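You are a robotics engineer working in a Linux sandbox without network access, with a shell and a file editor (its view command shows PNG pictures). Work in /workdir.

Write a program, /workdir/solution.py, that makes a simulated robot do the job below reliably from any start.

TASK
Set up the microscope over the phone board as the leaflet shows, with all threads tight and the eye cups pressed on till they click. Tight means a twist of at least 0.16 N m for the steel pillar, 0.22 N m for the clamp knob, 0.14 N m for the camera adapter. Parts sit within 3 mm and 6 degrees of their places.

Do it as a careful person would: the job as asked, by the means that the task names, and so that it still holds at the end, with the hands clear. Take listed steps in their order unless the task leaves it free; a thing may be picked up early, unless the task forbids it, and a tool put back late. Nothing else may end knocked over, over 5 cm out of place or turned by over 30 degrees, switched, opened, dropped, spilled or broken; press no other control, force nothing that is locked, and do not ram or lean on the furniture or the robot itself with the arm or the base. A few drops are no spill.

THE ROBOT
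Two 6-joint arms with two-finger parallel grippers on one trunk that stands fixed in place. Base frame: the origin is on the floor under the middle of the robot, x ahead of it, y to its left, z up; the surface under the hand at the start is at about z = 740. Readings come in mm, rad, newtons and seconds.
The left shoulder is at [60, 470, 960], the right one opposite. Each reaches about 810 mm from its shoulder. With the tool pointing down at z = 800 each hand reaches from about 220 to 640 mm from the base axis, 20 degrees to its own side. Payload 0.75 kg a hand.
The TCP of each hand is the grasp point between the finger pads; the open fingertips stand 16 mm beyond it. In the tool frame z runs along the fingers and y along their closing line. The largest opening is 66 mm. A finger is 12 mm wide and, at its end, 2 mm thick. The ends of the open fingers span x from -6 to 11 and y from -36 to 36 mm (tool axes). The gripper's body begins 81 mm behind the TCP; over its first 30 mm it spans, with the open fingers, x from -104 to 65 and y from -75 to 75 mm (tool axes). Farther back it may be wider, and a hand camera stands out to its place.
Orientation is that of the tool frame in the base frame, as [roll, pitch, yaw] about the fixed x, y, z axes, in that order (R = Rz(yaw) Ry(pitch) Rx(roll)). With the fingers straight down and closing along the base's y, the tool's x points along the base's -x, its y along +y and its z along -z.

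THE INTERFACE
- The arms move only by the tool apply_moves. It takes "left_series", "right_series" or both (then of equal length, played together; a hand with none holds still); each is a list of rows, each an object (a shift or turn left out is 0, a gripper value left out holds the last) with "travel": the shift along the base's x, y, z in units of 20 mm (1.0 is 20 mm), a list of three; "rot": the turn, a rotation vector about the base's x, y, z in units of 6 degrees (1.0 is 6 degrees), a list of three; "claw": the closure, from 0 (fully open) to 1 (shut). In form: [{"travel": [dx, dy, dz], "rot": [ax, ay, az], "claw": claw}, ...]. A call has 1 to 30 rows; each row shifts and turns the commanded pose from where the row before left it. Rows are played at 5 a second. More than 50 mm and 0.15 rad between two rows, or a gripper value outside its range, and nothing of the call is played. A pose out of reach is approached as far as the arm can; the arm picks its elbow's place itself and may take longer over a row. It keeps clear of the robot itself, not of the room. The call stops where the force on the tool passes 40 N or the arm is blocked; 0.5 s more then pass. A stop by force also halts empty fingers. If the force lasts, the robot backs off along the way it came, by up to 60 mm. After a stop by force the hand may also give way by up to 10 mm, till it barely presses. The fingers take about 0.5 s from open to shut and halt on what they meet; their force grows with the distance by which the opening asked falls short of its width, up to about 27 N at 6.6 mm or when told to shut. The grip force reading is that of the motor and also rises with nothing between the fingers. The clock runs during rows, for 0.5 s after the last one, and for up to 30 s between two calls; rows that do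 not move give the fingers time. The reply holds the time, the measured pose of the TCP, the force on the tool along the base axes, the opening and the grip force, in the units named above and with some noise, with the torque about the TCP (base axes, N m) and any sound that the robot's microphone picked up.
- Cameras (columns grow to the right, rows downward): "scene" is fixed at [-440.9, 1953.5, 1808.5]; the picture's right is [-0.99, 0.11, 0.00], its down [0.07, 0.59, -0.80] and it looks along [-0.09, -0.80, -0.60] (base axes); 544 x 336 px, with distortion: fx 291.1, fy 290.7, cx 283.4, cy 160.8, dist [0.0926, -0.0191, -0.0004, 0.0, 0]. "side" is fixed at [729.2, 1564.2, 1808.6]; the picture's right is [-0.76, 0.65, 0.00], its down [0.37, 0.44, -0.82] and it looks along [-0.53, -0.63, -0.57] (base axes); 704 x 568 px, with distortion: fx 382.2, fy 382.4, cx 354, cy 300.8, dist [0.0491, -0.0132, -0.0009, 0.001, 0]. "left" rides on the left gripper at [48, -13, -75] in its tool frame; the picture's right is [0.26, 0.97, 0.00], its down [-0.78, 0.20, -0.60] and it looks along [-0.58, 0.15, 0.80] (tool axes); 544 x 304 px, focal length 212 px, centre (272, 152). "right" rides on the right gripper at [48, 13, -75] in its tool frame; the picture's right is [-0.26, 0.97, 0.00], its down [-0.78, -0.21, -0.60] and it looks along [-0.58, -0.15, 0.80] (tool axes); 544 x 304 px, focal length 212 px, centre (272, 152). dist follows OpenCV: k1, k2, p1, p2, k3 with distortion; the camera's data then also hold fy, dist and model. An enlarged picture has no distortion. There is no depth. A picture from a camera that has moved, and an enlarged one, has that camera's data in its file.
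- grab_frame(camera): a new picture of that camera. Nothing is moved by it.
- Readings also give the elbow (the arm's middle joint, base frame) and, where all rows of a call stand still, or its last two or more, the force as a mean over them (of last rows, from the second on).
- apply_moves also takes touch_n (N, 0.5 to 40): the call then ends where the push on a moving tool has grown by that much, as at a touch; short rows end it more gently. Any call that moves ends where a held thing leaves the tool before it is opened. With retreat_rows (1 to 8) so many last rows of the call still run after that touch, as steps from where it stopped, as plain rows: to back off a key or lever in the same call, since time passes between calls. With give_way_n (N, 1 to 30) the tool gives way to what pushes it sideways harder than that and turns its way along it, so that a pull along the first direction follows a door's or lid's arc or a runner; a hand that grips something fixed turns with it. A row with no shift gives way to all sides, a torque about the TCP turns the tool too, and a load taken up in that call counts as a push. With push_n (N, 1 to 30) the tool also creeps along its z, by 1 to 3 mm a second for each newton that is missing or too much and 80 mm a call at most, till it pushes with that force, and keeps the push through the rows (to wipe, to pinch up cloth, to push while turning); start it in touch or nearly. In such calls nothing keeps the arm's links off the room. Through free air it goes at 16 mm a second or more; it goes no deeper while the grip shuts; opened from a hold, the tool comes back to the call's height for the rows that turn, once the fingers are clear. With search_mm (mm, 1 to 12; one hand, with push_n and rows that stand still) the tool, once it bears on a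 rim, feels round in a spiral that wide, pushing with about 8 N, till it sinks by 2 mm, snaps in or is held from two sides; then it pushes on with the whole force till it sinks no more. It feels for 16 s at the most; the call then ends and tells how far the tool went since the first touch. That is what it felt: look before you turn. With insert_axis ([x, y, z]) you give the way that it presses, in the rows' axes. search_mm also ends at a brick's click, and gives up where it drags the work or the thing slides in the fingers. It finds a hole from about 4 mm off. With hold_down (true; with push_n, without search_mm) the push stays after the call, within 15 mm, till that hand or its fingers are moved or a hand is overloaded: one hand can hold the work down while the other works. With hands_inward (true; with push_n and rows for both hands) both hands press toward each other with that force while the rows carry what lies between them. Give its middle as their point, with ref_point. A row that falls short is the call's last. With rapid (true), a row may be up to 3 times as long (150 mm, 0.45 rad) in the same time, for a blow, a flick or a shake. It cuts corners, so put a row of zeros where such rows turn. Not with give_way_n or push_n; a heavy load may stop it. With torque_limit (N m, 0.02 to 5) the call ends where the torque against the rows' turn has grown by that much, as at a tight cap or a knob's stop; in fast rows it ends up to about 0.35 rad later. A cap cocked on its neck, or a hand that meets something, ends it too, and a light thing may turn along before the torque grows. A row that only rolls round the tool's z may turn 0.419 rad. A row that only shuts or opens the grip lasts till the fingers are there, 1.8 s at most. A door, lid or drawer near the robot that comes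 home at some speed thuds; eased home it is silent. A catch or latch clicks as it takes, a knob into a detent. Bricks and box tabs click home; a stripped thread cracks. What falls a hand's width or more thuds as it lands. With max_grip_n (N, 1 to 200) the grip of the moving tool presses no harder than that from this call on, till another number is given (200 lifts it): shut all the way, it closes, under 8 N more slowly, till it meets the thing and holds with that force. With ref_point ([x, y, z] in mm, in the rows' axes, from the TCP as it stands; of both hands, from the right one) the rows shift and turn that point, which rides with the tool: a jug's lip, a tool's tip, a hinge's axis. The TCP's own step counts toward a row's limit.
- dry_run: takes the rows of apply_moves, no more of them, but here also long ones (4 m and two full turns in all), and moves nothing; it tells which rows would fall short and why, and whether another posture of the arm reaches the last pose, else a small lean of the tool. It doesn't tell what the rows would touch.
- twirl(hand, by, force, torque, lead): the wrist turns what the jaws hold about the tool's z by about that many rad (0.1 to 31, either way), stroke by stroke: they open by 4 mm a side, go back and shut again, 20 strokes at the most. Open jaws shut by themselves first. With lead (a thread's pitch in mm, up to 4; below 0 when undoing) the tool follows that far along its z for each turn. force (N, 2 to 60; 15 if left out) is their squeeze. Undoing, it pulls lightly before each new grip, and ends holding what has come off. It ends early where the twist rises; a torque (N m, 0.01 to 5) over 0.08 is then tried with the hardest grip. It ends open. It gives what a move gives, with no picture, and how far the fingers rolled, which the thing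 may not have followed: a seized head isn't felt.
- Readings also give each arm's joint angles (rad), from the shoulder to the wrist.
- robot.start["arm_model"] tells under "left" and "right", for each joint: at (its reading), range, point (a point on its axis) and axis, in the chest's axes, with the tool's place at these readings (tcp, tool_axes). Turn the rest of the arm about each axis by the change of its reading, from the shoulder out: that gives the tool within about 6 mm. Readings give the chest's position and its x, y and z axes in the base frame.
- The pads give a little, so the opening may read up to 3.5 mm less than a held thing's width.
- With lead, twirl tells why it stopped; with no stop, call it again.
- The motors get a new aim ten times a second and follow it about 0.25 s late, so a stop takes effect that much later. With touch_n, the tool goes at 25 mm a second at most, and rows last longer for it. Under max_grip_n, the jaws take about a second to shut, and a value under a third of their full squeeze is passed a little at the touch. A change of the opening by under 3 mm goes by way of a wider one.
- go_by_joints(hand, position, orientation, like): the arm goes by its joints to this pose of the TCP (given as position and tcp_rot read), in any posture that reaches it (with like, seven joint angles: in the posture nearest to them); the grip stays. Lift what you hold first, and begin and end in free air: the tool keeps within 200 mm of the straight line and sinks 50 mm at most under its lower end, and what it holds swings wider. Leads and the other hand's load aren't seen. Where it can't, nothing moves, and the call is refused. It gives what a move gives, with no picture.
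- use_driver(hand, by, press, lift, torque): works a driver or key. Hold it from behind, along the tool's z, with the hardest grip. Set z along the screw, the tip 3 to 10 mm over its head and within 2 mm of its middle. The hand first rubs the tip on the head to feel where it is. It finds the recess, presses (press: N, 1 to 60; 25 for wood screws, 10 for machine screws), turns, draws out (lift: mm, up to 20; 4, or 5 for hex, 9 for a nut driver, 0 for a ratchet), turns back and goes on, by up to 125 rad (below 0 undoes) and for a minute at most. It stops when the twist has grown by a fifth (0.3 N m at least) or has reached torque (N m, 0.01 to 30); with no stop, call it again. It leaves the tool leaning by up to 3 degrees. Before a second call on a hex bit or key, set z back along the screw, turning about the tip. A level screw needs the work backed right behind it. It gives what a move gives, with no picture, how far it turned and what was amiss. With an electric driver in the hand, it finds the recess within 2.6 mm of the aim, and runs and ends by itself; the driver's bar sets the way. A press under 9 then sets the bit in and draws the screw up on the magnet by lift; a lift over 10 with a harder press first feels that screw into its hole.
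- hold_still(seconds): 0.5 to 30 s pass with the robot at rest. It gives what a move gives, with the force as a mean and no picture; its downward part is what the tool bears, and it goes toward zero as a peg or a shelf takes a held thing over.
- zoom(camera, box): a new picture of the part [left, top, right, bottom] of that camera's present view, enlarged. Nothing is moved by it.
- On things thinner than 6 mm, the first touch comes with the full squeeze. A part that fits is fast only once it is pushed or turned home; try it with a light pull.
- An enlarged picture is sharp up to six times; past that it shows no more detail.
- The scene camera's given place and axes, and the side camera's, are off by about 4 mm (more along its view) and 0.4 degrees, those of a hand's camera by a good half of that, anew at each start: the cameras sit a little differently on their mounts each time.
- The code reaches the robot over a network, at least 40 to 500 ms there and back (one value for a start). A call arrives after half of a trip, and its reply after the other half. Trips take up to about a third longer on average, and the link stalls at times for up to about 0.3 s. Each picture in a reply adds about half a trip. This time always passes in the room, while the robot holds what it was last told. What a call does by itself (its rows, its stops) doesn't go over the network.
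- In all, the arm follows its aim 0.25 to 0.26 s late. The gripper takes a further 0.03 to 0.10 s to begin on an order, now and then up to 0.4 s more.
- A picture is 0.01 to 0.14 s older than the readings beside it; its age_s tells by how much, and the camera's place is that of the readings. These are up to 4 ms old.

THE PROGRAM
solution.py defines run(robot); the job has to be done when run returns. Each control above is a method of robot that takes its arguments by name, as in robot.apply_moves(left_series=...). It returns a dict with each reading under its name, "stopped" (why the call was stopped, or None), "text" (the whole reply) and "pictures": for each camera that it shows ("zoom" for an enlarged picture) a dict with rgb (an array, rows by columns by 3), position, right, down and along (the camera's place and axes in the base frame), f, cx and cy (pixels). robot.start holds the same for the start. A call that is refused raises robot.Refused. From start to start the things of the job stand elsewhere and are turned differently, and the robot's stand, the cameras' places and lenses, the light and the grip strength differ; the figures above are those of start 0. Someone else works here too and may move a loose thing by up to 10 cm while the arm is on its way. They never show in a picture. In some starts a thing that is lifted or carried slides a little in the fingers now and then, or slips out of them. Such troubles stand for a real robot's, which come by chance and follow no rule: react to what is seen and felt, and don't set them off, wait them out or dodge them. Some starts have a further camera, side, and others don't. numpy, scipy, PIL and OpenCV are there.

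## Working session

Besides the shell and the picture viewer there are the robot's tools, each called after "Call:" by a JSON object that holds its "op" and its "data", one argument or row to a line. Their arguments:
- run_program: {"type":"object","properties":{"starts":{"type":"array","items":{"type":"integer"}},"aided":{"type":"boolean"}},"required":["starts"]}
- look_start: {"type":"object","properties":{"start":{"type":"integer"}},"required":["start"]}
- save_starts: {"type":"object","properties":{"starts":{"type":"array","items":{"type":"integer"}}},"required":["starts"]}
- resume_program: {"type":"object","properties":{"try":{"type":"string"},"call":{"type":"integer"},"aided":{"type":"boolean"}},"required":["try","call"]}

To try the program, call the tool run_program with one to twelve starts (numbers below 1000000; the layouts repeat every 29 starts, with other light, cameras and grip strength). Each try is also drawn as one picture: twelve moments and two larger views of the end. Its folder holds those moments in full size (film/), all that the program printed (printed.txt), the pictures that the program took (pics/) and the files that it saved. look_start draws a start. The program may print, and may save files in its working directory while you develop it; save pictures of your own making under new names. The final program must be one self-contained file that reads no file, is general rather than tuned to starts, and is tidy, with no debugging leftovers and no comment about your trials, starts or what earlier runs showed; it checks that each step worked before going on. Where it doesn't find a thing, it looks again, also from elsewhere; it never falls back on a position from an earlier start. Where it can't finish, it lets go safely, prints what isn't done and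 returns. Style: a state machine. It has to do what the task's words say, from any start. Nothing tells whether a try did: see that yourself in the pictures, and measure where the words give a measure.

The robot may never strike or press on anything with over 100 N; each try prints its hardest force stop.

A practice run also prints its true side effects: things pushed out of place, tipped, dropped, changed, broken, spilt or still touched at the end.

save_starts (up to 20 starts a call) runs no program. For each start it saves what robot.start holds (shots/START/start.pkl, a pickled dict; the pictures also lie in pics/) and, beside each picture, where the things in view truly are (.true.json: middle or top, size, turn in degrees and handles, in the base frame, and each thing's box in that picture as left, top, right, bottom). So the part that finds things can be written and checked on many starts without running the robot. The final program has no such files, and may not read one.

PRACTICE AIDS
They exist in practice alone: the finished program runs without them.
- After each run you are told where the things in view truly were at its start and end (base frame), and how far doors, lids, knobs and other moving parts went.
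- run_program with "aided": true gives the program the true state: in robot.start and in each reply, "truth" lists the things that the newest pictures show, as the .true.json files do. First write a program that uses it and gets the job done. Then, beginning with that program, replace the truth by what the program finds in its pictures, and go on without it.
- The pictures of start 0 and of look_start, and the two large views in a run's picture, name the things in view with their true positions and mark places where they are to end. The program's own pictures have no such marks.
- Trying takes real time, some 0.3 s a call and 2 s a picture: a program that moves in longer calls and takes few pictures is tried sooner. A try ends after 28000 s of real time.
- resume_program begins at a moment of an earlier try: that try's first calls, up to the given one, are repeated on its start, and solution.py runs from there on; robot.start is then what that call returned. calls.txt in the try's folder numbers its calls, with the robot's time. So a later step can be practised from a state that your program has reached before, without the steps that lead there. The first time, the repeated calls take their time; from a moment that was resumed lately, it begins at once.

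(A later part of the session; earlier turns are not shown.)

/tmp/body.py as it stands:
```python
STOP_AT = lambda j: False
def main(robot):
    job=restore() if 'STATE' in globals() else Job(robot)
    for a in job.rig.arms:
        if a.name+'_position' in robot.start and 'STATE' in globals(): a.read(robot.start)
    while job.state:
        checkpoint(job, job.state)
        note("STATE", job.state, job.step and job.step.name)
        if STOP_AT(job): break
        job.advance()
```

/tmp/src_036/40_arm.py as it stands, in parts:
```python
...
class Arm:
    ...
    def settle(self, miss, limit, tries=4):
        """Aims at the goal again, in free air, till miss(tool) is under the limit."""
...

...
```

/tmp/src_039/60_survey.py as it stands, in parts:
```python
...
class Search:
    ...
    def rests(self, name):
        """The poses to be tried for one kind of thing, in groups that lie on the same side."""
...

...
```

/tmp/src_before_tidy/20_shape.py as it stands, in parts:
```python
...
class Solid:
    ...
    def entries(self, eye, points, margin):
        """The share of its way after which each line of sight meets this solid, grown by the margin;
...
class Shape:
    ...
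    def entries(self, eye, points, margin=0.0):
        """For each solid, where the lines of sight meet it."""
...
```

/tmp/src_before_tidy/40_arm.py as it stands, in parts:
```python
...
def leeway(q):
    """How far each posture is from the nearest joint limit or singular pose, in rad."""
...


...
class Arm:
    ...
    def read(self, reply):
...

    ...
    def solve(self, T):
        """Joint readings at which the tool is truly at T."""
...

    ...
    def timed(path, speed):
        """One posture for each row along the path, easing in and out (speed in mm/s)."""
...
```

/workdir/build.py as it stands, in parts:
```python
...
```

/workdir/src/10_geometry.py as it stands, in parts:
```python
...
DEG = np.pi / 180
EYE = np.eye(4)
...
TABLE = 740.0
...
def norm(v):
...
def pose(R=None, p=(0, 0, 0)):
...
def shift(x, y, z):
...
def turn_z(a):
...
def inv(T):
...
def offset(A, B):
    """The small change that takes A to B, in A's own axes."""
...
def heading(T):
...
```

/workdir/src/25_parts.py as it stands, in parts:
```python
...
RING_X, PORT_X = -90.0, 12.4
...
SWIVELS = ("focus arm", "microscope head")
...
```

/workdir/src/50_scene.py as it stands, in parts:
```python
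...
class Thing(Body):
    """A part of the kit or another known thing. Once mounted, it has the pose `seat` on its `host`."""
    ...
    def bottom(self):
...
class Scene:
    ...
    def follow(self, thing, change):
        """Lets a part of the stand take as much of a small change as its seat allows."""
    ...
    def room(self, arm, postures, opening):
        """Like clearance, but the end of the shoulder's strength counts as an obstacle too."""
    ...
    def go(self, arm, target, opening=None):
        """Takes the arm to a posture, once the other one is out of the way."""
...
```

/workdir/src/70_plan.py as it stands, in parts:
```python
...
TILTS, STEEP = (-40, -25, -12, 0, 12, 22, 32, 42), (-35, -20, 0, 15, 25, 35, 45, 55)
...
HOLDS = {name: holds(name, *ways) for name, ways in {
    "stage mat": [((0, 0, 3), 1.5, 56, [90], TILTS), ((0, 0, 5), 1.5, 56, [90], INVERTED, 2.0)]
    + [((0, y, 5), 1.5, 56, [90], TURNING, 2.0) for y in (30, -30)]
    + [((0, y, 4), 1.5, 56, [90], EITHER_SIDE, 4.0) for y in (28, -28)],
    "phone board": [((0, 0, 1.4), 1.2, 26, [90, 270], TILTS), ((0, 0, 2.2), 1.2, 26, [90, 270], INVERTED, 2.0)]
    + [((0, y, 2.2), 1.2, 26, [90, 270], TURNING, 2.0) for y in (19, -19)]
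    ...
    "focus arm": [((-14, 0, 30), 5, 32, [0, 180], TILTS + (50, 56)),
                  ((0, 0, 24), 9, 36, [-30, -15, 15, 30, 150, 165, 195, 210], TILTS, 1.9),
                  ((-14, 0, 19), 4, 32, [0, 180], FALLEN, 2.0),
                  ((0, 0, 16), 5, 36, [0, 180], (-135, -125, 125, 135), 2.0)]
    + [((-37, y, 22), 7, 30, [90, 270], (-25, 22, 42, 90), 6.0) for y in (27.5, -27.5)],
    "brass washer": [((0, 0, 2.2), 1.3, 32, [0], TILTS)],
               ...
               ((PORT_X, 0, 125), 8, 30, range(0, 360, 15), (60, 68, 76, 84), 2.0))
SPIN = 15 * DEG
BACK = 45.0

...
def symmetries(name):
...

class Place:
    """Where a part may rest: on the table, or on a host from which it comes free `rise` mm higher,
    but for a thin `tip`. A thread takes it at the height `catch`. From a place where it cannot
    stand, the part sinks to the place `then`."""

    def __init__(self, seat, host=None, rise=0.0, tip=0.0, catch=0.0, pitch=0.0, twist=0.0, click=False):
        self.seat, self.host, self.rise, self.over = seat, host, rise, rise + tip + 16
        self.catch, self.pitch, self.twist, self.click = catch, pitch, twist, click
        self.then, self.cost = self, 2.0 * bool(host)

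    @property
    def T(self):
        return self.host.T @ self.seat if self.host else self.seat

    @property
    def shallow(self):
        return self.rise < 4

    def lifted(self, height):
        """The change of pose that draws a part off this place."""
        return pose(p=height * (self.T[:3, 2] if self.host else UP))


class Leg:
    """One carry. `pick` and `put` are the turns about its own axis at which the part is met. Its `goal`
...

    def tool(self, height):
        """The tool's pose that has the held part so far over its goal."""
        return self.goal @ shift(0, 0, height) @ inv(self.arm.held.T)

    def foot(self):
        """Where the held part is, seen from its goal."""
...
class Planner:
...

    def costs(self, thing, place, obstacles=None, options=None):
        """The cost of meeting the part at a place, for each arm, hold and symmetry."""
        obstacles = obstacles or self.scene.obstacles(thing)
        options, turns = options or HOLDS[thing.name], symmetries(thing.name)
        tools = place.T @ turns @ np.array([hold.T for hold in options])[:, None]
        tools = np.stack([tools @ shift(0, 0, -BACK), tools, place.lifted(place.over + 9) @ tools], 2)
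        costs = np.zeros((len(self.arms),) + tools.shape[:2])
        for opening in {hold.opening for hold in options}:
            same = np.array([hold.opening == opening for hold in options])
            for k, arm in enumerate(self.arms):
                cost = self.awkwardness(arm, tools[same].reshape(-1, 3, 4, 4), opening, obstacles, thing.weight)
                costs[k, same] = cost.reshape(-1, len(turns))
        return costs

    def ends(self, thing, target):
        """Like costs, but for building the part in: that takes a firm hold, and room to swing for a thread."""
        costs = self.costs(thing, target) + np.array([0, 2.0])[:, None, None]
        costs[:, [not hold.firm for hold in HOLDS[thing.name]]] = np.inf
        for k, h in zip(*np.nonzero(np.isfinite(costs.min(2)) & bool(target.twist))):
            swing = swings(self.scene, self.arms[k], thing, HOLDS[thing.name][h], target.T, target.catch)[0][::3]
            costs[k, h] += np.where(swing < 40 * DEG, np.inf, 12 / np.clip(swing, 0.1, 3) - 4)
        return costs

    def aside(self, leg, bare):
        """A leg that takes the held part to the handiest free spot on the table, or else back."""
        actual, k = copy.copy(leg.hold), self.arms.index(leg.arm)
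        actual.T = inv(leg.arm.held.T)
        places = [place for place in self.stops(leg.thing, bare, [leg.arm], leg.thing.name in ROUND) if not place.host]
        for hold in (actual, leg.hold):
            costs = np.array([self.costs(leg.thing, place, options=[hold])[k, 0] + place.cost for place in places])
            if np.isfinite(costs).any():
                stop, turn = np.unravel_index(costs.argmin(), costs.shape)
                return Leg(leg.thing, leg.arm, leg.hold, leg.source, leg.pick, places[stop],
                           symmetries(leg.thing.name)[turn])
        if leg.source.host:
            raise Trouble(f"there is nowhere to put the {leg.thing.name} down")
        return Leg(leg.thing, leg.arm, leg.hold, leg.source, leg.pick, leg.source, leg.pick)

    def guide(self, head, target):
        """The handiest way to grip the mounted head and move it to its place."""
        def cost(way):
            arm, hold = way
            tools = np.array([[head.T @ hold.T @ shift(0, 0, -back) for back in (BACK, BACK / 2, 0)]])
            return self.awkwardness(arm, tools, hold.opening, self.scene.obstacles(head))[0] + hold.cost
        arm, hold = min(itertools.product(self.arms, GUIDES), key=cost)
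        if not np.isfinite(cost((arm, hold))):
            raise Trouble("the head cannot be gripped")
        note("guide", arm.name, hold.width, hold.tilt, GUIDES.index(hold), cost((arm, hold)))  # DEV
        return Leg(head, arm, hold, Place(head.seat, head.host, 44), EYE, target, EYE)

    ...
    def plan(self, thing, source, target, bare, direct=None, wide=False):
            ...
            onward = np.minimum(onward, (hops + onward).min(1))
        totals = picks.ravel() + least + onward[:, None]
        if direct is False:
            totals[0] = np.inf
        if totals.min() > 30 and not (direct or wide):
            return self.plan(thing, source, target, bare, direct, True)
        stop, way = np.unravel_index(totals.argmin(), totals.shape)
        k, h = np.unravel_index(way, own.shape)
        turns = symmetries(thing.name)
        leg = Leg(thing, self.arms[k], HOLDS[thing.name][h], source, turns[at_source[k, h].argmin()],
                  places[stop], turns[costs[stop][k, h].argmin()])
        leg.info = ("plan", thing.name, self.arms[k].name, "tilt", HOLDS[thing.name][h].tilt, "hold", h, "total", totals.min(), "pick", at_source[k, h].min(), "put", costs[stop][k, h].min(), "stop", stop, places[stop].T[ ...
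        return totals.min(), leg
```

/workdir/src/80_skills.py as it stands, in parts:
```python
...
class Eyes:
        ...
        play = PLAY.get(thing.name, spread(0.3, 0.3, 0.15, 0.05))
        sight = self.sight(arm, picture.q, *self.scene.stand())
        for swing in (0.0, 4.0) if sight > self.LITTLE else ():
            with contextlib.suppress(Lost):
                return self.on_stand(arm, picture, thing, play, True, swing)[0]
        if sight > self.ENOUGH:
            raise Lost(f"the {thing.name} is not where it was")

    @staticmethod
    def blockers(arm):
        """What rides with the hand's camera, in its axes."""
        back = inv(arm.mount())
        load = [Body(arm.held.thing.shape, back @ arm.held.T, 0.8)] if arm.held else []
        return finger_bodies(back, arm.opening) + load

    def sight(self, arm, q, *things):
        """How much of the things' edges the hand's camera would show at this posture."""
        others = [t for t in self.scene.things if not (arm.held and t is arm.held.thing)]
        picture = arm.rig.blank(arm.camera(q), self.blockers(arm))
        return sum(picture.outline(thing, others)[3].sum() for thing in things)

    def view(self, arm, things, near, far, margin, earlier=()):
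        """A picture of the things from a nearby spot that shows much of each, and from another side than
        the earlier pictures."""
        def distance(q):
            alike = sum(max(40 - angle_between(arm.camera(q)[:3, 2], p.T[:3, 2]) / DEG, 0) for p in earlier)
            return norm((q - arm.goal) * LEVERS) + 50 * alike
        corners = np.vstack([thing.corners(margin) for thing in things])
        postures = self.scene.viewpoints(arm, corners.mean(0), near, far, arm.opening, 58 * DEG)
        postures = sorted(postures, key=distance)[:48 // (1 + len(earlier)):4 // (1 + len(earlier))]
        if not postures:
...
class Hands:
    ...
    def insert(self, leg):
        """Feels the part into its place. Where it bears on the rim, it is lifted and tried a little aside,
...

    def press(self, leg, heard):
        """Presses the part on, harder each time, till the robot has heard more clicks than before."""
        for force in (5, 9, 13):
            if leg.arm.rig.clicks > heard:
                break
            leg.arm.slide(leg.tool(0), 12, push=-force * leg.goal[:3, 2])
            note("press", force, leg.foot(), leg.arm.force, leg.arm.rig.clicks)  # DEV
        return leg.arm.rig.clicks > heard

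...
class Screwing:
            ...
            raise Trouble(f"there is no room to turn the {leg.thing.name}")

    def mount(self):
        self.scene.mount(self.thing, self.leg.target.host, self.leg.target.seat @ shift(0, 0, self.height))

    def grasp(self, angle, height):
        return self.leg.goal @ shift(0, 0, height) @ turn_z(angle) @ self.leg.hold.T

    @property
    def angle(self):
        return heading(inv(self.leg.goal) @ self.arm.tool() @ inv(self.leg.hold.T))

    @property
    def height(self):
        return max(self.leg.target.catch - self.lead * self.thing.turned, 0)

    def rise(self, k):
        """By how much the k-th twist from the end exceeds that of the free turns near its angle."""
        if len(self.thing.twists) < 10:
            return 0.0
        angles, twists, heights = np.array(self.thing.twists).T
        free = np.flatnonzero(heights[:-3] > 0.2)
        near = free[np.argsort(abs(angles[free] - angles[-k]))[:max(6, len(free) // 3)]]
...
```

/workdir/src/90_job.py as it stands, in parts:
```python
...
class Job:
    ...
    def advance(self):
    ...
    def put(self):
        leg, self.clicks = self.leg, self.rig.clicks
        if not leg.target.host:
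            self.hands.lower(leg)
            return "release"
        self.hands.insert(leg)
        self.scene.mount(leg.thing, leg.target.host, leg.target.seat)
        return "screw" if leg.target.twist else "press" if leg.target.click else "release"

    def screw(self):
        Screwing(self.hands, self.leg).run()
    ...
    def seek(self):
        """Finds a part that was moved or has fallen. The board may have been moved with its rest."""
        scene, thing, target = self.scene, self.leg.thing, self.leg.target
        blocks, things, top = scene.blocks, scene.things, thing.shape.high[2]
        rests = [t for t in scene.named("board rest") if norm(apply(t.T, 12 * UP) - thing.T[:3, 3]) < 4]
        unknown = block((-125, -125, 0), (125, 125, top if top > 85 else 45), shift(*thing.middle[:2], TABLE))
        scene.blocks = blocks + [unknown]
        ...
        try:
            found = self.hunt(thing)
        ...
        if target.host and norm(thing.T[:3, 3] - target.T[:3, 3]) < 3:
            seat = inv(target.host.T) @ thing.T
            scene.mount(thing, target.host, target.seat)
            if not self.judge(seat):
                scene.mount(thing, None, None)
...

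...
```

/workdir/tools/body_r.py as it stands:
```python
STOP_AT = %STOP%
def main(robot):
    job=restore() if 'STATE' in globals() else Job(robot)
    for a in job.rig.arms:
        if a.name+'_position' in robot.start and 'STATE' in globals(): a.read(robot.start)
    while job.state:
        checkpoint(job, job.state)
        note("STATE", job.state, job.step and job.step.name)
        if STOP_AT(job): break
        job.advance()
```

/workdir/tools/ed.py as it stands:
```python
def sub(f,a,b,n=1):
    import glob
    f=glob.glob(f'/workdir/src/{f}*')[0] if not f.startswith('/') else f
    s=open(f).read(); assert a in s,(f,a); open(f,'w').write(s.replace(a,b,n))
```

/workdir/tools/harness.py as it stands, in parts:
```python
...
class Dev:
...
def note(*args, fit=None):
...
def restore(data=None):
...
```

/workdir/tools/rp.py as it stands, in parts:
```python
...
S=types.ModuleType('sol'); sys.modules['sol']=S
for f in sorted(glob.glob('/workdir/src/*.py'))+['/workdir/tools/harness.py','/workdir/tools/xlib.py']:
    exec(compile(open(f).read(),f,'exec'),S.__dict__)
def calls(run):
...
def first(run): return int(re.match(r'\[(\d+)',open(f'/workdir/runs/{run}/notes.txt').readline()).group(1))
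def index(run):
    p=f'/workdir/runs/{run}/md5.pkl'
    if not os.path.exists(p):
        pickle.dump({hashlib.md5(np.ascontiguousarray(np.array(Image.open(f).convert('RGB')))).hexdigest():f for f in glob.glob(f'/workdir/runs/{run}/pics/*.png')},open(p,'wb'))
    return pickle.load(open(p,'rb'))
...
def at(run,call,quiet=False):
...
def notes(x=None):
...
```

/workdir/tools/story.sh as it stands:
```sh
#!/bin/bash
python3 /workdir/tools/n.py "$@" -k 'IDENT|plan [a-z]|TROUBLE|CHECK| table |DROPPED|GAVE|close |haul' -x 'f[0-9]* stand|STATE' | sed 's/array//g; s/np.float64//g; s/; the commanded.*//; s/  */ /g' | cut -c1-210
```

```bash
cd /workdir; cp -r src /tmp/src_v2; cat > /tmp/e1.py <<'E'
import sys; sys.path.insert(0,'/workdir/tools')
from ed import sub
sub('70','''                  ((0, 0, 24), 9, 36, [-30, -15, 15, 30, 150, 165, 195, 210], TILTS, 1.9),
''','''                  ((-15, 0, 33), 5, 32, [0], [50], 1.0),
                  ((0, 0, 24), 9, 36, [-30, -15, 15, 30, 150, 165, 195, 210], TILTS, 1.9),
                  ((-51.5, 0, 34.5), 4, 32, [0], (32, 45, 58), 2.5),
                  ((RING_X - 29.1, 0, 10), 6, 9.5, [90, 270], (-25, 12, 25, 35, 45), 4.0),
''')
sub('70','''(-25, 22, 42, 90), 6.0) for y''','''[90], 6.0) for y''')
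sub('70','''SPIN = 15 * DEG
''','''SPIN, SLEWS = 15 * DEG, np.arange(-36, 37, 6) * DEG
''')
sub('70','''class Place:
''','''def entries(name):
    """The turns at which a part may be built in; the focus arm can be swung round the pillar afterwards."""
    return np.array([turn_z(a) for a in SLEWS]) if name == "focus arm" else symmetries(name)


class Place:
''')
sub('70','''    def tool(self, height):
        """The tool's pose that has''','''    @property
    def seat(self):
        """The pose on its host in which the part is left."""
        return self.target.seat @ (self.put if self.thing.name in SWIVELS else EYE)

    def tool(self, height):
        """The tool's pose that has''')
sub('70','''    def costs(self, thing, place, obstacles=None, options=None):
        """The cost of meeting the part at a place, for each arm, hold and symmetry."""
        obstacles = obstacles or self.scene.obstacles(thing)
        options, turns = options or HOLDS[thing.name], symmetries(thing.name)
''','''    def costs(self, thing, place, obstacles=None, options=None, turning=symmetries):
        """The cost of meeting the part at a place, for each arm, hold and turn."""
        obstacles = obstacles or self.scene.obstacles(thing)
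        options, turns = options or HOLDS[thing.name], turning(thing.name)
''')
sub('70','''        costs = self.costs(thing, target) + np.array([0, 2.0])[:, None, None]
''','''        costs = self.costs(thing, target, turning=entries) + np.array([0, 2.0])[:, None, None]
        if thing.name == "focus arm":
            tools = target.T @ entries(thing.name) @ np.array([hold.T for hold in HOLDS[thing.name]])[:, None]
            seated = np.array([leeway(arm.solve(tools)) > 0.05 for arm in self.arms])
            costs += 0.6 * abs(SLEWS) + 15 * np.where(seated, abs(SLEWS), 1).min(2, keepdims=True)
''')
sub('70','''        turns = symmetries(thing.name)
        leg = Leg(thing, self.arms[k], HOLDS[thing.name][h], source, turns[at_source[k, h].argmin()],
                  places[stop], turns[costs[stop][k, h].argmin()])
''','''        pick = symmetries(thing.name)[at_source[k, h].argmin()]
        put = (symmetries if stop else entries)(thing.name)[costs[stop][k, h].argmin()]
        leg = Leg(thing, self.arms[k], HOLDS[thing.name][h], source, pick, places[stop], put)
''')
sub('70','''"stop", stop, places[stop].T[:3, 3])  # DEV''','''"stop", stop, places[stop].T[:3, 3], "turn", heading(put) / DEG)  # DEV''')
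sub('70','''        for hold in (actual, leg.hold):
            costs = np.array([self.costs(leg.thing, place, options=[hold])[k, 0] + place.cost for place in places])
            if np.isfinite(costs).any():
                stop, turn = np.unravel_index(costs.argmin(), costs.shape)
                return Leg(leg.thing, leg.arm, leg.hold, leg.source, leg.pick, places[stop],
''','''        swung = norm(offset(actual.T, leg.hold.T)[3:]) > 15 * DEG
        for hold, spots in ((actual, places), (actual, self.dangling(leg, places)) if swung else (leg.hold, places)):
            costs = np.array([self.costs(leg.thing, spot, options=[hold])[k, 0] + spot.cost for spot in spots])
            if np.isfinite(costs).any():
                stop, turn = np.unravel_index(costs.argmin(), costs.shape)
                return Leg(leg.thing, leg.arm, leg.hold, leg.source, leg.pick, spots[stop],
''')
sub('70','''    def guide(self, head, target):
''','''    @staticmethod
    def dangling(leg, places):
        """Poses at these places in which the part touches the table as it now hangs; from there it will settle."""
        spots = []
        for k, place in enumerate(places[:150]):
            hung = Thing(leg.thing.name, turn_z(2.4 * k) @ leg.arm.tool() @ leg.arm.held.T)
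            way = Thing(hung.name, place.T).middle - hung.middle
            spots.append(Place(shift(*way[:2], TABLE - hung.bottom()) @ hung.T))
            spots[-1].then = None
        return spots

    def guide(self, head, target):
''')
sub('80','''    def press(self, leg, heard):
''','''    @staticmethod
    def slew(leg):
        """Swings the seated part round its axis, as near to its place as the hand can go."""
        arm, start = leg.arm, inv(leg.goal) @ leg.arm.tool()
        path = arm.solve(np.array([leg.goal @ turn_z(-a) @ start for a in np.linspace(0, heading(leg.put), 25)]))
        path = path[:np.argmin(np.r_[leeway(path) > 0.03, False])]
        if len(path) > 1:
            with contextlib.suppress(Blocked):
                arm.follow(arm.timed(path, 30))
        turn = turn_z(heading(inv(leg.goal) @ arm.tool() @ inv(start)))
        leg.put, leg.goal = leg.put @ turn, leg.goal @ turn
        note("slewed to", heading(leg.put) / DEG, len(path), leg.foot(), arm.force)  # DEV

    def press(self, leg, heard):
''')
sub('90','''        self.hands.insert(leg)
        self.scene.mount(leg.thing, leg.target.host, leg.target.seat)
        return''','''        self.hands.insert(leg)
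        if not np.allclose(leg.seat, leg.target.seat):
            self.hands.slew(leg)
        self.scene.mount(leg.thing, leg.target.host, leg.seat)
        return''')
sub('90','''        self.scene.mount(leg.thing, leg.target.host, leg.target.seat)
        return "check"''','''        self.scene.mount(leg.thing, leg.target.host, leg.seat)
        return "check"''')
sub('90','''            self.scene.mount(leg.thing, leg.target.host, leg.target.seat)
        for play''','''            self.scene.mount(leg.thing, leg.target.host, leg.seat)
        for play''')
sub('90','''            seat = inv(target.host.T) @ thing.T
            scene.mount(thing, target.host, target.seat)
''','''            seat, self.leg.put = inv(target.host.T) @ thing.T, turn_z(heading(inv(target.T) @ thing.T))
            scene.mount(thing, target.host, self.leg.seat)
''')
E
tools/py /tmp/e1.py; N=4 tools/py tools/ends.py '568,-65 568,-115 518,-65 468,-65 418,-165' 'focus arm'; cat > /tmp/h2.py <<'E'
import sys; sys.path.insert(0,'/workdir/tools')
from rp import *
H=S.HOLDS['focus arm']
print([(i,h.point.tolist(),h.tilt,h.opening) for i,h in enumerate(H) if h.point[0]<-14.5])
job=S.restore(open(sorted(glob.glob('/workdir/runs/047_start31/state_*_survey.pkl'))[0],'rb').read()); S.Dev.quiet=True; S.Dev.dir='/tmp/re_'
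for a in job.rig.arms: a.errors=a.errors*0
sc=job.scene; sc.things=[sc.base]; sc.blocks=[]
for x in (652,630,610):
    t=S.Thing('focus arm',S.shift(x,136,740)@S.turn_z(-90*S.DEG))
    c=job.planner.costs(t,S.Place(t.T)).min(2); print(x,[('RL'[k],h,H[h].point[0],H[h].tilt,round(c[k,h],1)) for k,h in zip(*np.nonzero(np.isfinite(c)))])
E
tools/py /tmp/h2.py | sed 's/np.float64//g; s/np.int64//g'; cat tools/new.sh tools/res.sh
```

```text
== 568,-65
  focus arm       2 R h17 x-15 z33 t50 2.1 | R h7 x-14 z30 t42 3.3
== 568,-115
  focus arm       3 R h7 x-14 z30 t42 0.9 | R h17 x-15 z33 t50 1.9 | R h6 x-14 z30 t32 3.3
== 518,-65
  focus arm       4 R h7 x-14 z30 t42 0.9 | R h6 x-14 z30 t32 1.4 | R h17 x-15 z33 t50 1.8 | R h31 x0 z24 t32 5.1
== 468,-65
  focus arm       9 R h7 x-14 z30 t42 0.7 | R h6 x-14 z30 t32 0.7 | R h5 x-14 z30 t22 1.3 | R h8 x-14 z30 t-25 1.5
== 418,-165
  focus arm       30 R h4 x-14 z30 t12 0.3 | R h5 x-14 z30 t22 0.3 | R h6 x-14 z30 t32 0.5 | R h10 x-14 z30 t0 0.6
[(17, [-15.0, 0.0, 33.0], 50, 50), (44, [-51.5, 0.0, 34.5], 32, 50), (45, [-51.5, 0.0, 34.5], 45, 50), (46, [-51.5, 0.0, 34.5], 58, 50), (47, [-119.1, 0.0, 10.0], 12, 15.200000000000001), (48, [-119.1, 0.0, 10.0], 25, 15.200000000000001), (49, [-119.1, 0.0, 10.0], 12, 15.200000000000001), (50, [-119.1, 0.0, 10.0], 25, 15.200000000000001), (61, [-37.0, 27.5, 22.0], 90, 48), (62, [-37.0, -27.5, 22.0], 90, 48)]
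652 [('L', (47), (-119.1), 12, (3.1)), ('L', (48), (-119.1), 25, (2.0))]
630 [('L', (31), (0.0), 32, (1.4)), ('L', (44), (-51.5), 32, (2.3)), ('L', (45), (-51.5), 45, (1.2)), ('L', (47), (-119.1), 12, (1.9)), ('L', (48), (-119.1), 25, (2.0))]
610 [('L', (6), (-14.0), 32, (1.0)), ('L', (7), (-14.0), 42, (0.5)), ('L', (8), (-14.0), -25, (2.2)), ('L', (17), (-15.0), 50, (0.5)), ('L', (30), (0.0), 22, (1.7)), ('L', (31), (0.0), 32, (0.5)), ('L', (44), (-51.5), 32, (0.3)), ('L', (45), (-51.5), 45, (0.2)), ('L', (46), (-51.5), 58, (0.4)), ('L', (47), (-119.1), 12, (1.8)), ('L', (48), (-119.1), 25, (2.0))]
#!/bin/bash
# new.sh 'lambda job: ...' [body]
python3 - "${1:-lambda j: False}" "${2:-/workdir/tools/body_r.py}" <<'PY'
import sys
open('/tmp/body.py','w').write(open(sys.argv[2]).read().replace('%STOP%',sys.argv[1]))
PY
cd /workdir; python3 build.py dev /tmp/body.py
#!/bin/bash
# res.sh RUN CALL 'lambda job: ...' [body]
f=$(ls -t /workdir/runs/$1/state_$(printf %04d $2)_*.pkl | head -1)
python3 - "$3" "${4:-/workdir/tools/body_r.py}" <<'PY'
import sys
open('/tmp/body.py','w').write(open(sys.argv[2]).read().replace('%STOP%',sys.argv[1]))
PY
cd /workdir; echo $f; python3 build.py dev /tmp/body.py $f
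```

```bash
cd /workdir; tools/py tools/smoke.py 047_31 2 2>&1 | tail -3; bash tools/new.sh 'lambda j: j.steps[6].done and j.scene.base.T[0,3] < 540'
```

```text
{'find_base': 1, 'calibrate': 1, 'survey': 1, 'clear': 1, 'plan': 27, 'take': 24, 'hover': 27, 'put': 26, 'release': 24, 'check': 17, 'recover': 3, 'screw': 3, 'align': 2, 'press': 2, 'finish': 1}
3340 lines
```

Call:
{"op": "run_program", "data": {
  "starts": [21,23],
  "aided": true
}}

```text
start 21: the program ran to its end; ended at 1120 s after 681 calls; force stops 0; side effects: none; picture: runs/049_start21/film.png
truly, at the start (base frame, mm): stage mat middle [514.0, 132.0, 745.0], turned 81.0 degrees; phone board middle [379.0, 132.0, 754.0], turned -78.0 degrees; red collar middle [345.0, 25.0, 752.0], turned -66.0 degrees; focus arm middle [652.0, 136.0, 760.0], turned -162.0 degrees; brass washer middle [294.0, 84.0, 742.0], turned 15.0 degrees; microscope head middle [322.0, -106.0, 804.0], turned 68.0 degrees; eyepiece middle [618.0, -190.0, 765.0], turned 168.0 degrees; eyepiece middle [635.0, -290.0, 765.0], turned -99.0 degrees; blue camera middle [252.0, -428.0, 767.0], turned -119.0 degrees; spot lamp middle [750.0, -383.0, 748.0], turned -118.0 degrees; spot lamp middle [535.0, -224.0, 748.0], turned 179.0 degrees; steel pillar middle [460.0, 369.0, 826.0], turned 31.0 degrees; clamp knob middle [510.0, 298.0, 751.0], turned -124.0 degrees; eye cup middle [372.0, -404.0, 748.0], turned 93.0 degrees; eye cup middle [356.0, -305.0, 748.0], turned 32.0 degrees; camera adapter middle [475.0, -233.0, 757.0], turned 152.0 degrees
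truly, at the end (base frame, mm): stage mat middle [502.0, -65.0, 763.0], turned -90.0 degrees; phone board middle [502.0, -65.0, 768.0], turned -90.0 degrees; red collar middle [592.0, -66.0, 866.0], turned -6.0 degrees; focus arm middle [540.0, -66.0, 898.0], turned -90.0 degrees; brass washer middle [294.0, 84.0, 742.0], turned 15.0 degrees; microscope head middle [322.0, -106.0, 804.0], turned 68.0 degrees; eyepiece middle [618.0, -190.0, 765.0], turned 168.0 degrees; eyepiece middle [635.0, -290.0, 765.0], turned -99.0 degrees; blue camera middle [252.0, -428.0, 767.0], turned -119.0 degrees; spot lamp middle [503.0, -4.0, 798.0], turned -90.0 degrees; spot lamp middle [502.0, -127.0, 798.0], turned 90.0 degrees; steel pillar middle [592.0, -66.0, 845.0], turned -165.0 degrees; clamp knob middle [510.0, 298.0, 751.0], turned -124.0 degrees; eye cup middle [372.0, -404.0, 748.0], turned 93.0 degrees; eye cup middle [356.0, -305.0, 748.0], turned 32.0 degrees; camera adapter middle [475.0, -233.0, 757.0], turned 152.0 degrees
In the state 'survey': not yet found: blue camera.

start 23: the program ran to its end; ended at 2209 s after 1282 calls; force stops 0; side effects: ms washer on the floor; picture: runs/049_start23/film.png
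truly, at the start (base frame, mm): stage mat middle [356.0, 133.0, 745.0], turned 57.0 degrees; phone board middle [377.0, 269.0, 754.0], turned -79.0 degrees; red collar middle [383.0, -80.0, 752.0], turned -14.0 degrees; focus arm middle [600.0, 158.0, 760.0], turned 20.0 degrees; brass washer middle [496.0, 157.0, 742.0], turned -131.0 degrees; microscope head middle [622.0, -214.0, 804.0], turned -91.0 degrees; eyepiece middle [405.0, 24.0, 765.0], turned 0.0 degrees; eyepiece middle [612.0, -412.0, 765.0], turned 83.0 degrees; blue camera middle [354.0, -348.0, 767.0], turned 130.0 degrees; spot lamp middle [631.0, -339.0, 748.0], turned 41.0 degrees; spot lamp middle [483.0, -277.0, 748.0], turned -60.0 degrees; steel pillar middle [456.0, 81.0, 826.0], turned 81.0 degrees; clamp knob middle [579.0, 305.0, 751.0], turned -127.0 degrees; eye cup middle [580.0, -312.0, 748.0], turned 63.0 degrees; eye cup middle [772.0, -400.0, 748.0], turned 61.0 degrees; camera adapter middle [555.0, -401.0, 757.0], turned 130.0 degrees
truly, at the end (base frame, mm): stage mat middle [552.0, -65.0, 763.0], turned 89.0 degrees; phone board middle [552.0, -65.0, 768.0], turned -91.0 degrees; red collar middle [643.0, -66.0, 866.0], turned 29.0 degrees; focus arm middle [590.0, -66.0, 898.0], turned -90.0 degrees; brass washer middle [466.0, 181.0, 2.0], turned -29.0 degrees; microscope head middle [622.0, -214.0, 804.0], turned -91.0 degrees; eyepiece middle [405.0, 24.0, 765.0], turned 0.0 degrees; eyepiece middle [612.0, -412.0, 765.0], turned 83.0 degrees; blue camera middle [354.0, -348.0, 767.0], turned 130.0 degrees; spot lamp middle [553.0, -4.0, 798.0], turned -93.0 degrees; steel pillar middle [642.0, -67.0, 845.0], turned 109.0 degrees; clamp knob middle [579.0, 305.0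, 751.0], turned -127.0 degrees; eye cup middle [579.0, -312.0, 748.0], turned 61.0 degrees; eye cup middle [772.0, -400.0, 748.0], turned 61.0 degrees; camera adapter middle [392.0, -201.0, 757.0], turned -19.0 degrees; orange lead middle [428.0, 527.0, 742.0]
In the state 'survey': not yet found: leaflet.
In the state 'hover': the right arm was stopped: stopped in row 10 (right hand): the held thing left the tool; the commanded pose is now the measured one.
In the state 'hover': the right arm was stopped: stopped in row 10 (right hand): the held thing left the tool; the commanded pose is now the measured one.
In the state 'seek': the brass washer was not found again.
In the state 'seek': the brass washer was not found again.
In the state 'seek': the brass washer was not found again.
In the state 'seek': the brass washer was not found again.
In the state 'seek': the brass washer was not found again.
In the state 'seek': the brass washer was not found again.
In the state 'seek': the brass washer was not found again.
```

```bash
cd /workdir; grep -nE "plan |TROUBLE|slewed|CHECK" runs/049_start21/notes.txt | cut -c1-190 | sed 's/  */ /g' | tail -14; echo; grep -E "plan |TROUBLE|slewed|CHECK" runs/049_start23/notes.txt | cut -c1-190 | sed 's/  */ /g' | tail -32
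```

```text
315:[374 642s cpu116] plan steel pillar right tilt 45 hold 2 total 4.72 pick 0.05 put 4.25 stop 0 [590.98 -62.54 758. ] turn 75.00
439:[575 972s cpu127] CHECK steel pillar [ 0.13 -0.27 0.5 -0.32 0.15 0. ] [([592.0, -66.0, 845.0], -165.0, 0, [758.0, 931.0])]
440:[575 972s cpu127] STATE plan steel pillar
441:[575 972s cpu127] plan red collar right tilt 35 hold 5 total 3.09 pick 2.08 put 0.76 stop 0 [590.25 -62.88 853.3 ] turn 45.00
466:[607 1019s cpu129] CHECK red collar [ 0.02 0.09 0.24 -0.05 0.08 -0. ] [([592.0, -66.0, 866.0], -5.0, 0, [853.0, 878.0])]
467:[607 1019s cpu129] STATE plan red collar
468:[607 1019s cpu130] plan focus arm left tilt 45 hold 45 total 16.60 pick 0.42 put 0.14 stop 10 [261.71 124.47 740. ] turn 0.00
480:[630 1052s cpu131] STATE plan focus arm
481:[630 1052s cpu132] plan focus arm left tilt 22 hold 5 total 7.81 pick 0.19 put 0.76 stop 8 [345.53 -24.29 740. ] turn 0.00
493:[648 1075s cpu133] STATE plan focus arm
494:[648 1075s cpu133] plan focus arm right tilt 42 hold 7 total 1.52 pick 0.66 put 0.50 stop 0 [590.47 -62.93 878.3 ] turn 12.00
513:[678 1117s cpu135] slewed to 0.16 25 [-0.15 0.1 1. ] [-5.9 -5.1 -2.2]
517:[681 1120s cpu135] CHECK focus arm [-0.07 -0.38 0.86 0.11 -0.49 0.12] [([540.0, -66.0, 898.0], -90.0, 1, [877.0, 919.0])]
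518:[681 1120s cpu135] STATE plan focus arm

[369 680s cpu178] plan camera adapter right tilt 25 hold 4 total 9.22 pick 2.39 put 0.60 stop 4 [ 390. -202. 740.] turn 135.00 aside for spot lamp
[389 720s cpu179] STATE plan camera adapter
[389 720s cpu179] STATE plan camera adapter
[389 720s cpu184] plan spot lamp right tilt 70 hold 130 total 19.18 pick 2.42 put 4.21 stop 116 [ 552.27 -132.48 758.7 ] turn 0.00
[416 768s cpu187] CHECK spot lamp [-0.24 0.24 0.5 -0.4 -0.5 -0.61] [([553.0, -4.0, 798.0], -93.0, 0, [758.0, 839.0])]
[416 768s cpu187] STATE plan spot lamp
[416 768s cpu187] plan spot lamp right tilt -55 hold 109 total 4.56 pick 1.48 put 1.86 stop 0 [ 553.08 -133.12 758.7 ] turn 0.00
[443 817s cpu190] CHECK spot lamp [-0.66 -0.71 0.52 -0.49 0.36 3. ] [([553.0, -4.0, 798.0], -93.0, 0, [758.0, 839.0])]
[443 817s cpu190] STATE plan spot lamp
[443 817s cpu190] plan steel pillar right tilt 45 hold 2 total 17.03 pick 0.17 put 16.45 stop 0 [642.59 -67.34 758. ] turn 60.00
[707 1239s cpu207] CHECK steel pillar [-0.03 -0.01 0.97 -0.23 0.27 -0. ] [([642.0, -67.0, 845.0], 109.0, 0, [758.0, 931.0])]
[707 1239s cpu207] STATE plan steel pillar
[707 1239s cpu207] plan red collar right tilt 45 hold 6 total 2.65 pick 1.37 put 0.87 stop 0 [642.3 -69.18 853.3 ] turn 30.00
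[740 1286s cpu208] CHECK red collar [ 0.9 0.44 0.23 0. 0.18 -0. ] [([643.0, -66.0, 866.0], 30.0, 0, [853.0, 878.0])]
[740 1286s cpu208] STATE plan red collar
[740 1286s cpu210] plan focus arm left tilt 12 hold 11 total 7.81 pick 0.22 put 0.08 stop 11 [315.71 -0.47 740. ] turn 0.00
[763 1323s cpu211] STATE plan focus arm
[763 1323s cpu211] plan focus arm right tilt 50 hold 17 total 2.17 pick 0.06 put 0.61 stop 0 [642.71 -69.07 878.3 ] turn 18.00
[791 1370s cpu212] slewed to 0.18 25 [0.24 0.22 1.11] [-5. -6.6 -1.8]
[794 1373s cpu212] CHECK focus arm [-0.1 -0.47 0.2 0.05 -0.48 0.26] [([590.0, -66.0, 898.0], -90.0, 1, [877.0, 919.0])]
[794 1373s cpu212] STATE plan focus arm
[794 1373s cpu213] plan brass washer left tilt 0 hold 3 total 19.43 pick 2.60 put 2.57 stop 1 [336. 2. 740.] turn 15.00
[816 1413s cpu214] STATE plan brass washer
[816 1413s cpu214] plan brass washer right tilt 42 hold 7 total 8.55 pick 2.77 put 2.95 stop 0 [642.7 -69. 918.3] turn 30.00
[835 1444s cpu214] TROUBLE hover the right arm was stopped: stopped in row 10 (right hand): the held thing left the tool; the commanded pose is now the measured one
[895 1539s cpu224] TROUBLE seek the brass washer was not found again
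[961 1656s cpu233] TROUBLE seek the brass washer was not found again
[1024 1768s cpu242] TROUBLE seek the brass washer was not found again
[1079 1858s cpu250] TROUBLE seek the brass washer was not found again
[1156 1991s cpu260] TROUBLE seek the brass washer was not found again
[1224 2112s cpu269] TROUBLE seek the brass washer was not found again
[1279 2200s cpu277] TROUBLE seek the brass washer was not found again
```

View /workdir/runs/049_start23/film.png

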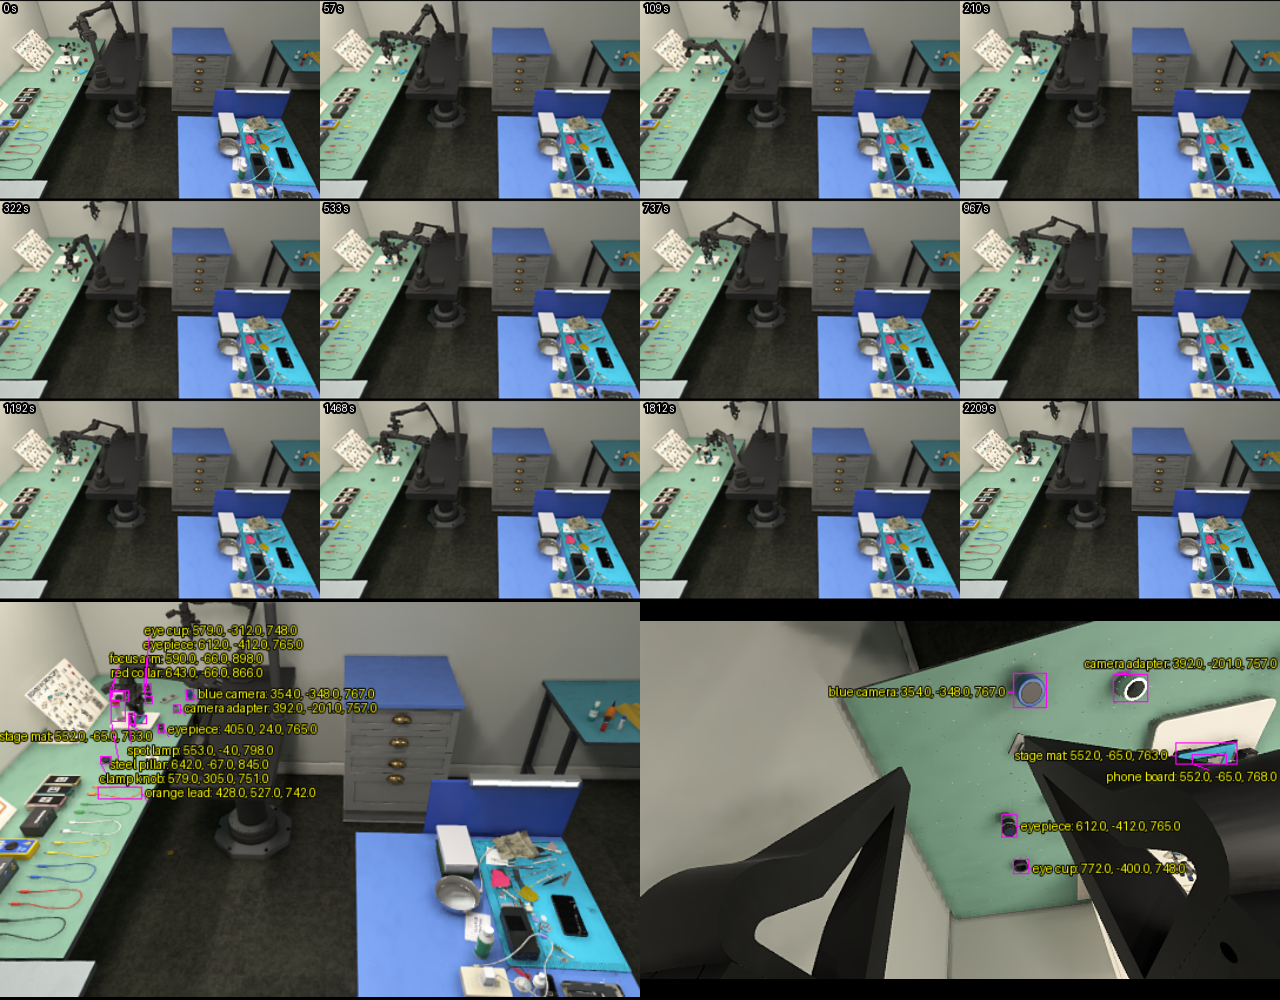

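```bash
cd /workdir; python3 tools/n.py 049_start23 816 840 | cut -c1-200 | head -40; grep -E "TROUBLE" runs/049_start23/notes.txt | head -3 | cut -c1-200; sed -n '826,838p' runs/049_start23/calls.txt | cut -c1-260
```

```text
[96 176s cpu65] TROUBLE survey not yet found: leaflet
[349 641s cpu164] TROUBLE hover the right arm was stopped: stopped in row 10 (right hand): the held thing left the tool; the commanded pose is now the measured one
[835 1444s cpu214] TROUBLE hover the right arm was stopped: stopped in row 10 (right hand): the held thing left the tool; the commanded pose is now the measured one
826 1431.4 s apply_moves
827 1433.1 s apply_moves
828 1434.0 s apply_moves
829 1434.9 s apply_moves
830 1436.7 s apply_moves
831 1438.1 s apply_moves
832 1439.5 s apply_moves
833 1441.3 s apply_moves
834 1441.5 s zoom
835 1444.5 s apply_moves
836 1446.8 s apply_moves
837 1449.0 s apply_moves
838 1453.5 s apply_movesTraceback (most recent call last):
  File "/workdir/tools/n.py", line 7, in <module>
    for l in open('/workdir/runs/%s/notes.txt'%a[0].replace('_','_start')):
             ~~~~^^^^^^^^^^^^^^^^^^^^^^^^^^^^^^^^^^^^^^^^^^^^^^^^^^^^^^^^^
FileNotFoundError: [Errno 2] No such file or directory: '/workdir/runs/049_startstart23/notes.txt'
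```

```bash
cd /workdir; cat > /tmp/w.py <<'E'
import sys; sys.path.insert(0,'/workdir/tools')
from rp import *
C=calls('049_start23'); k0=first('049_start23')
for k in range(826,838):
    n,kw,r=C[k-k0][:3]
    if isinstance(r,dict) and 'right_position' in r: print(k,n,len(kw.get('right_series',[])),r['time_s'],r['right_position'],r['right_tcp_rot'],r['right_grip_width'],r['right_grip_force'],r['stopped'] and r['stopped'][:40],[l for l in r['text'].split('\n') if 'sound' in l or 'thud' in l])
    else: print(k,n)
job=at('049_23',835); print(job.edges, job.leg.thing.T[:3,3])
E
tools/py /tmp/w.py 2>&1 | tail -16; grep -lE "on the floor" runs/*/printed.txt 2>/dev/null | head; grep -hE "TROUBLE.*(left the tool|slipped out)" -B0 runs/04[0-9]*/notes.txt | wc -l
```

```text
826 apply_moves 1 1431.4 [339.1, -4.7, 762.3] [-3.136, 0.74, -1.323] 49.6 0.1 None []
827 apply_moves 5 1433.1 [340.7, -2.3, 760.3] [-3.13, 0.74, -1.314] 49.9 0.9 None []
828 apply_moves 1 1434.0 [339.0, -2.8, 762.6] [-3.142, 0.744, -1.323] 49.7 0.0 None []
829 apply_moves 1 1434.9 [338.2, -4.1, 762.3] [3.14, 0.74, -1.325] 49.7 0.1 None []
830 apply_moves 5 1436.7 [338.2, -0.8, 760.0] [-3.14, 0.742, -1.321] 49.8 0.4 None []
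831 apply_moves 1 1438.1 [338.0, -0.6, 759.9] [3.141, 0.74, -1.325] 33.9 0.0 None []
832 apply_moves 1 1439.5 [337.8, -0.2, 760.5] [-3.138, 0.743, -1.32] 29.4 33.4 None []
833 apply_moves 5 1441.3 [338.1, -0.4, 785.4] [-3.137, 0.74, -1.318] 29.4 33.3 None []
834 zoom
835 apply_moves 25 1444.5 [323.6, 51.5, 847.5] [3.134, 0.744, -1.3] 0.1 25.6 stopped in row 10 (right hand): the held ['heard: thud, thud']
836 apply_moves 1 1446.8 [320.5, 51.7, 846.1] [3.136, 0.743, -1.29] 50.2 0.0 None []
837 apply_moves 7 1449.0 [325.1, 24.3, 878.9] [3.136, 0.742, -1.286] 50.2 0.0 None []
[ 300. -628.] [336.09   1.05 741.6 ]
37
```

```bash
cd /workdir; cat > /tmp/e2.py <<'E'
import sys; sys.path.insert(0,'/workdir/tools')
from ed import sub
sub('70','''        bare, reach = bare[reach < 730], reach[reach < 730]
''','''        brink = np.exp(-(bare[:, :2] - bare[:, :2].min(0, initial=1e4)).min(1) / 55)
        bare, brink, reach = bare[reach < 730], brink[reach < 730], reach[reach < 730]
''')
sub('70','''        merit = np.minimum(room.max(0), 40) - 0.15 * abs(reach - 520) - 0.5 * np.maximum(280 - bare[:, 0], 0)
''','''        merit = np.minimum(room.max(0), 40) - 0.15 * abs(reach - 520) - 22 * brink
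        merit -= 0.5 * np.maximum(280 - bare[:, 0], 0)
''')
sub('70','''                places += [Place(pose(p=bare[k]) @ T) for T in rests[room[:, k] >= least]]
''','''                places += [Place(pose(p=bare[k]) @ T, cost=2.5 * brink[k]) for T in rests[room[:, k] >= least]]
''')
sub('70','''                places.append(Place(flat.T @ change))
                places[-1].then, places[-1].cost = flat, cost
''','''                places.append(Place(flat.T @ change, cost=flat.cost + cost))
                places[-1].then = flat
''')
sub('70','''twist=0.0, click=False):''','''twist=0.0, click=False, cost=0.0):''')
sub('70','''self, 2.0 * bool(host)''','''self, cost + 2.0 * bool(host)''')
sub('70','''        """Places where the part may be put down on its way, in reach of the given arms; a `wide` choice
        has more of them, and tighter ones."""''','''        """Places where the part may be put down on its way, in reach of the given arms and rather not at the
        table's brink; a `wide` choice has more of them, and tighter ones."""''')
sub('70','''            spots.append(Place(shift(*way[:2], TABLE - hung.bottom()) @ hung.T))''','''            spots.append(Place(shift(*way[:2], TABLE - hung.bottom()) @ hung.T, cost=place.cost))''')
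E
tools/py /tmp/e2.py; cat > /tmp/w.py <<'E'
import sys; sys.path.insert(0,'/workdir/tools')
from rp import *
for run,call in (('049_23',794),('049_23',740),('049_21',607),('049_21',630)):
    job=at(run,call); job.advance(); print(run,call,job.edges,job.bare[:,:2].min(0)); notes('STATE')
E
tools/py /tmp/w.py 2>&1 | tail -14; bash tools/res.sh 049_start23 794 'lambda j: False'
```

```text
[745 0s cpu1] f001 table focus arm 0.87 [-0.09 0.5 0.76 -0.02 0.05 0.05]
[752 0s cpu1] close 31.50 32 33.20
[753 0s cpu1] lifted lag [-0.64 -5.85 -1.28 2.96 -1.36 -7.66] [ 1.7 -0.5 -6. ]
[754 0s cpu2] f002 hand focus arm 1 0 0.88 [ 0.39 -0.01 0.37 0.09 -0.11 0.11] open 31.50
049_21 607 [ 252. -628.] [ 288. -592.]
[612 0s cpu3] f001 table focus arm 0.82 [ 0.57 -0.68 0.28 -0.14 -0.25 -0.37]
[620 0s cpu3] close 31.70 32 23.20
[621 0s cpu3] lifted lag [-0.67 -2.42 3.09 -5.42 -5.28 1.13] [ 7. -1.9 -6.2]
[622 0s cpu4] f002 hand focus arm 1 0 0.80 [-0.09 -0.05 0.3 -0.03 -0.17 -0.13] open 31.70
049_21 630 [ 252. -628.] [ 288. -592.]
[633 0s cpu4] f001 table focus arm 0.85 [ 0.64 -0.13 0.22 -0.1 0.07 0. ]
[637 0s cpu4] close 31.70 32 23.00
[638 0s cpu4] lifted lag [-0.35 0.49 -2.15 -9.17 -1.18 4.14] [-0.6 -0.6 -5. ]
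[639 0s cpu5] f002 hand focus arm 1 0 0.82 [-0.22 -0.19 -0.09 -0.33 0.03 -0.38] open 31.70
/workdir/runs/049_start23/state_0794_take.pkl
3344 lines
```

```bash
cd /workdir; ls runs/049_start23/state_0794_* runs/049_start23/state_0740_*; cat > /tmp/w.py <<'E'
import sys; sys.path.insert(0,'/workdir/tools')
from rp import *
for run,call in (('049_23',794),('049_23',740),('049_21',607),('049_21',630)):
    job=at(run,call); job.state='plan'; job.advance(); print(run,call,job.edges); notes('STATE')
E
tools/py /tmp/w.py 2>&1 | tail -14; f=$(ls runs/049_start23/state_0794_plan.pkl) && touch $f; bash tools/res.sh 049_start23 794 'lambda j: False'
```

```text
runs/049_start23/state_0740_plan.pkl
runs/049_start23/state_0740_take.pkl
runs/049_start23/state_0794_plan.pkl
runs/049_start23/state_0794_take.pkl
049_23 794 [ 300. -628.]
[794 0s cpu1] plan brass washer left tilt 0 hold 3 total 21.77 pick 2.60 put 3.30 stop 3 [402. 92. 740.] turn -90.00
049_23 740 [ 300. -628.]
[740 0s cpu3] plan focus arm left tilt 22 hold 12 total 10.36 pick 0.09 put 1.27 stop 9 [423.53 124.29 740. ] turn 0.00
049_21 607 [ 252. -628.]
[607 0s cpu4] plan focus arm left tilt 45 hold 45 total 21.13 pick 0.42 put 0.28 stop 9 [538.58 80. 740. ] turn 0.00
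049_21 630 [ 252. -628.]
[630 0s cpu5] plan focus arm left tilt 22 hold 5 total 11.83 pick 0.19 put 2.77 stop 8 [345.53 -24.29 740. ] turn 0.00
/workdir/runs/049_start23/state_0794_plan.pkl
3344 lines
```

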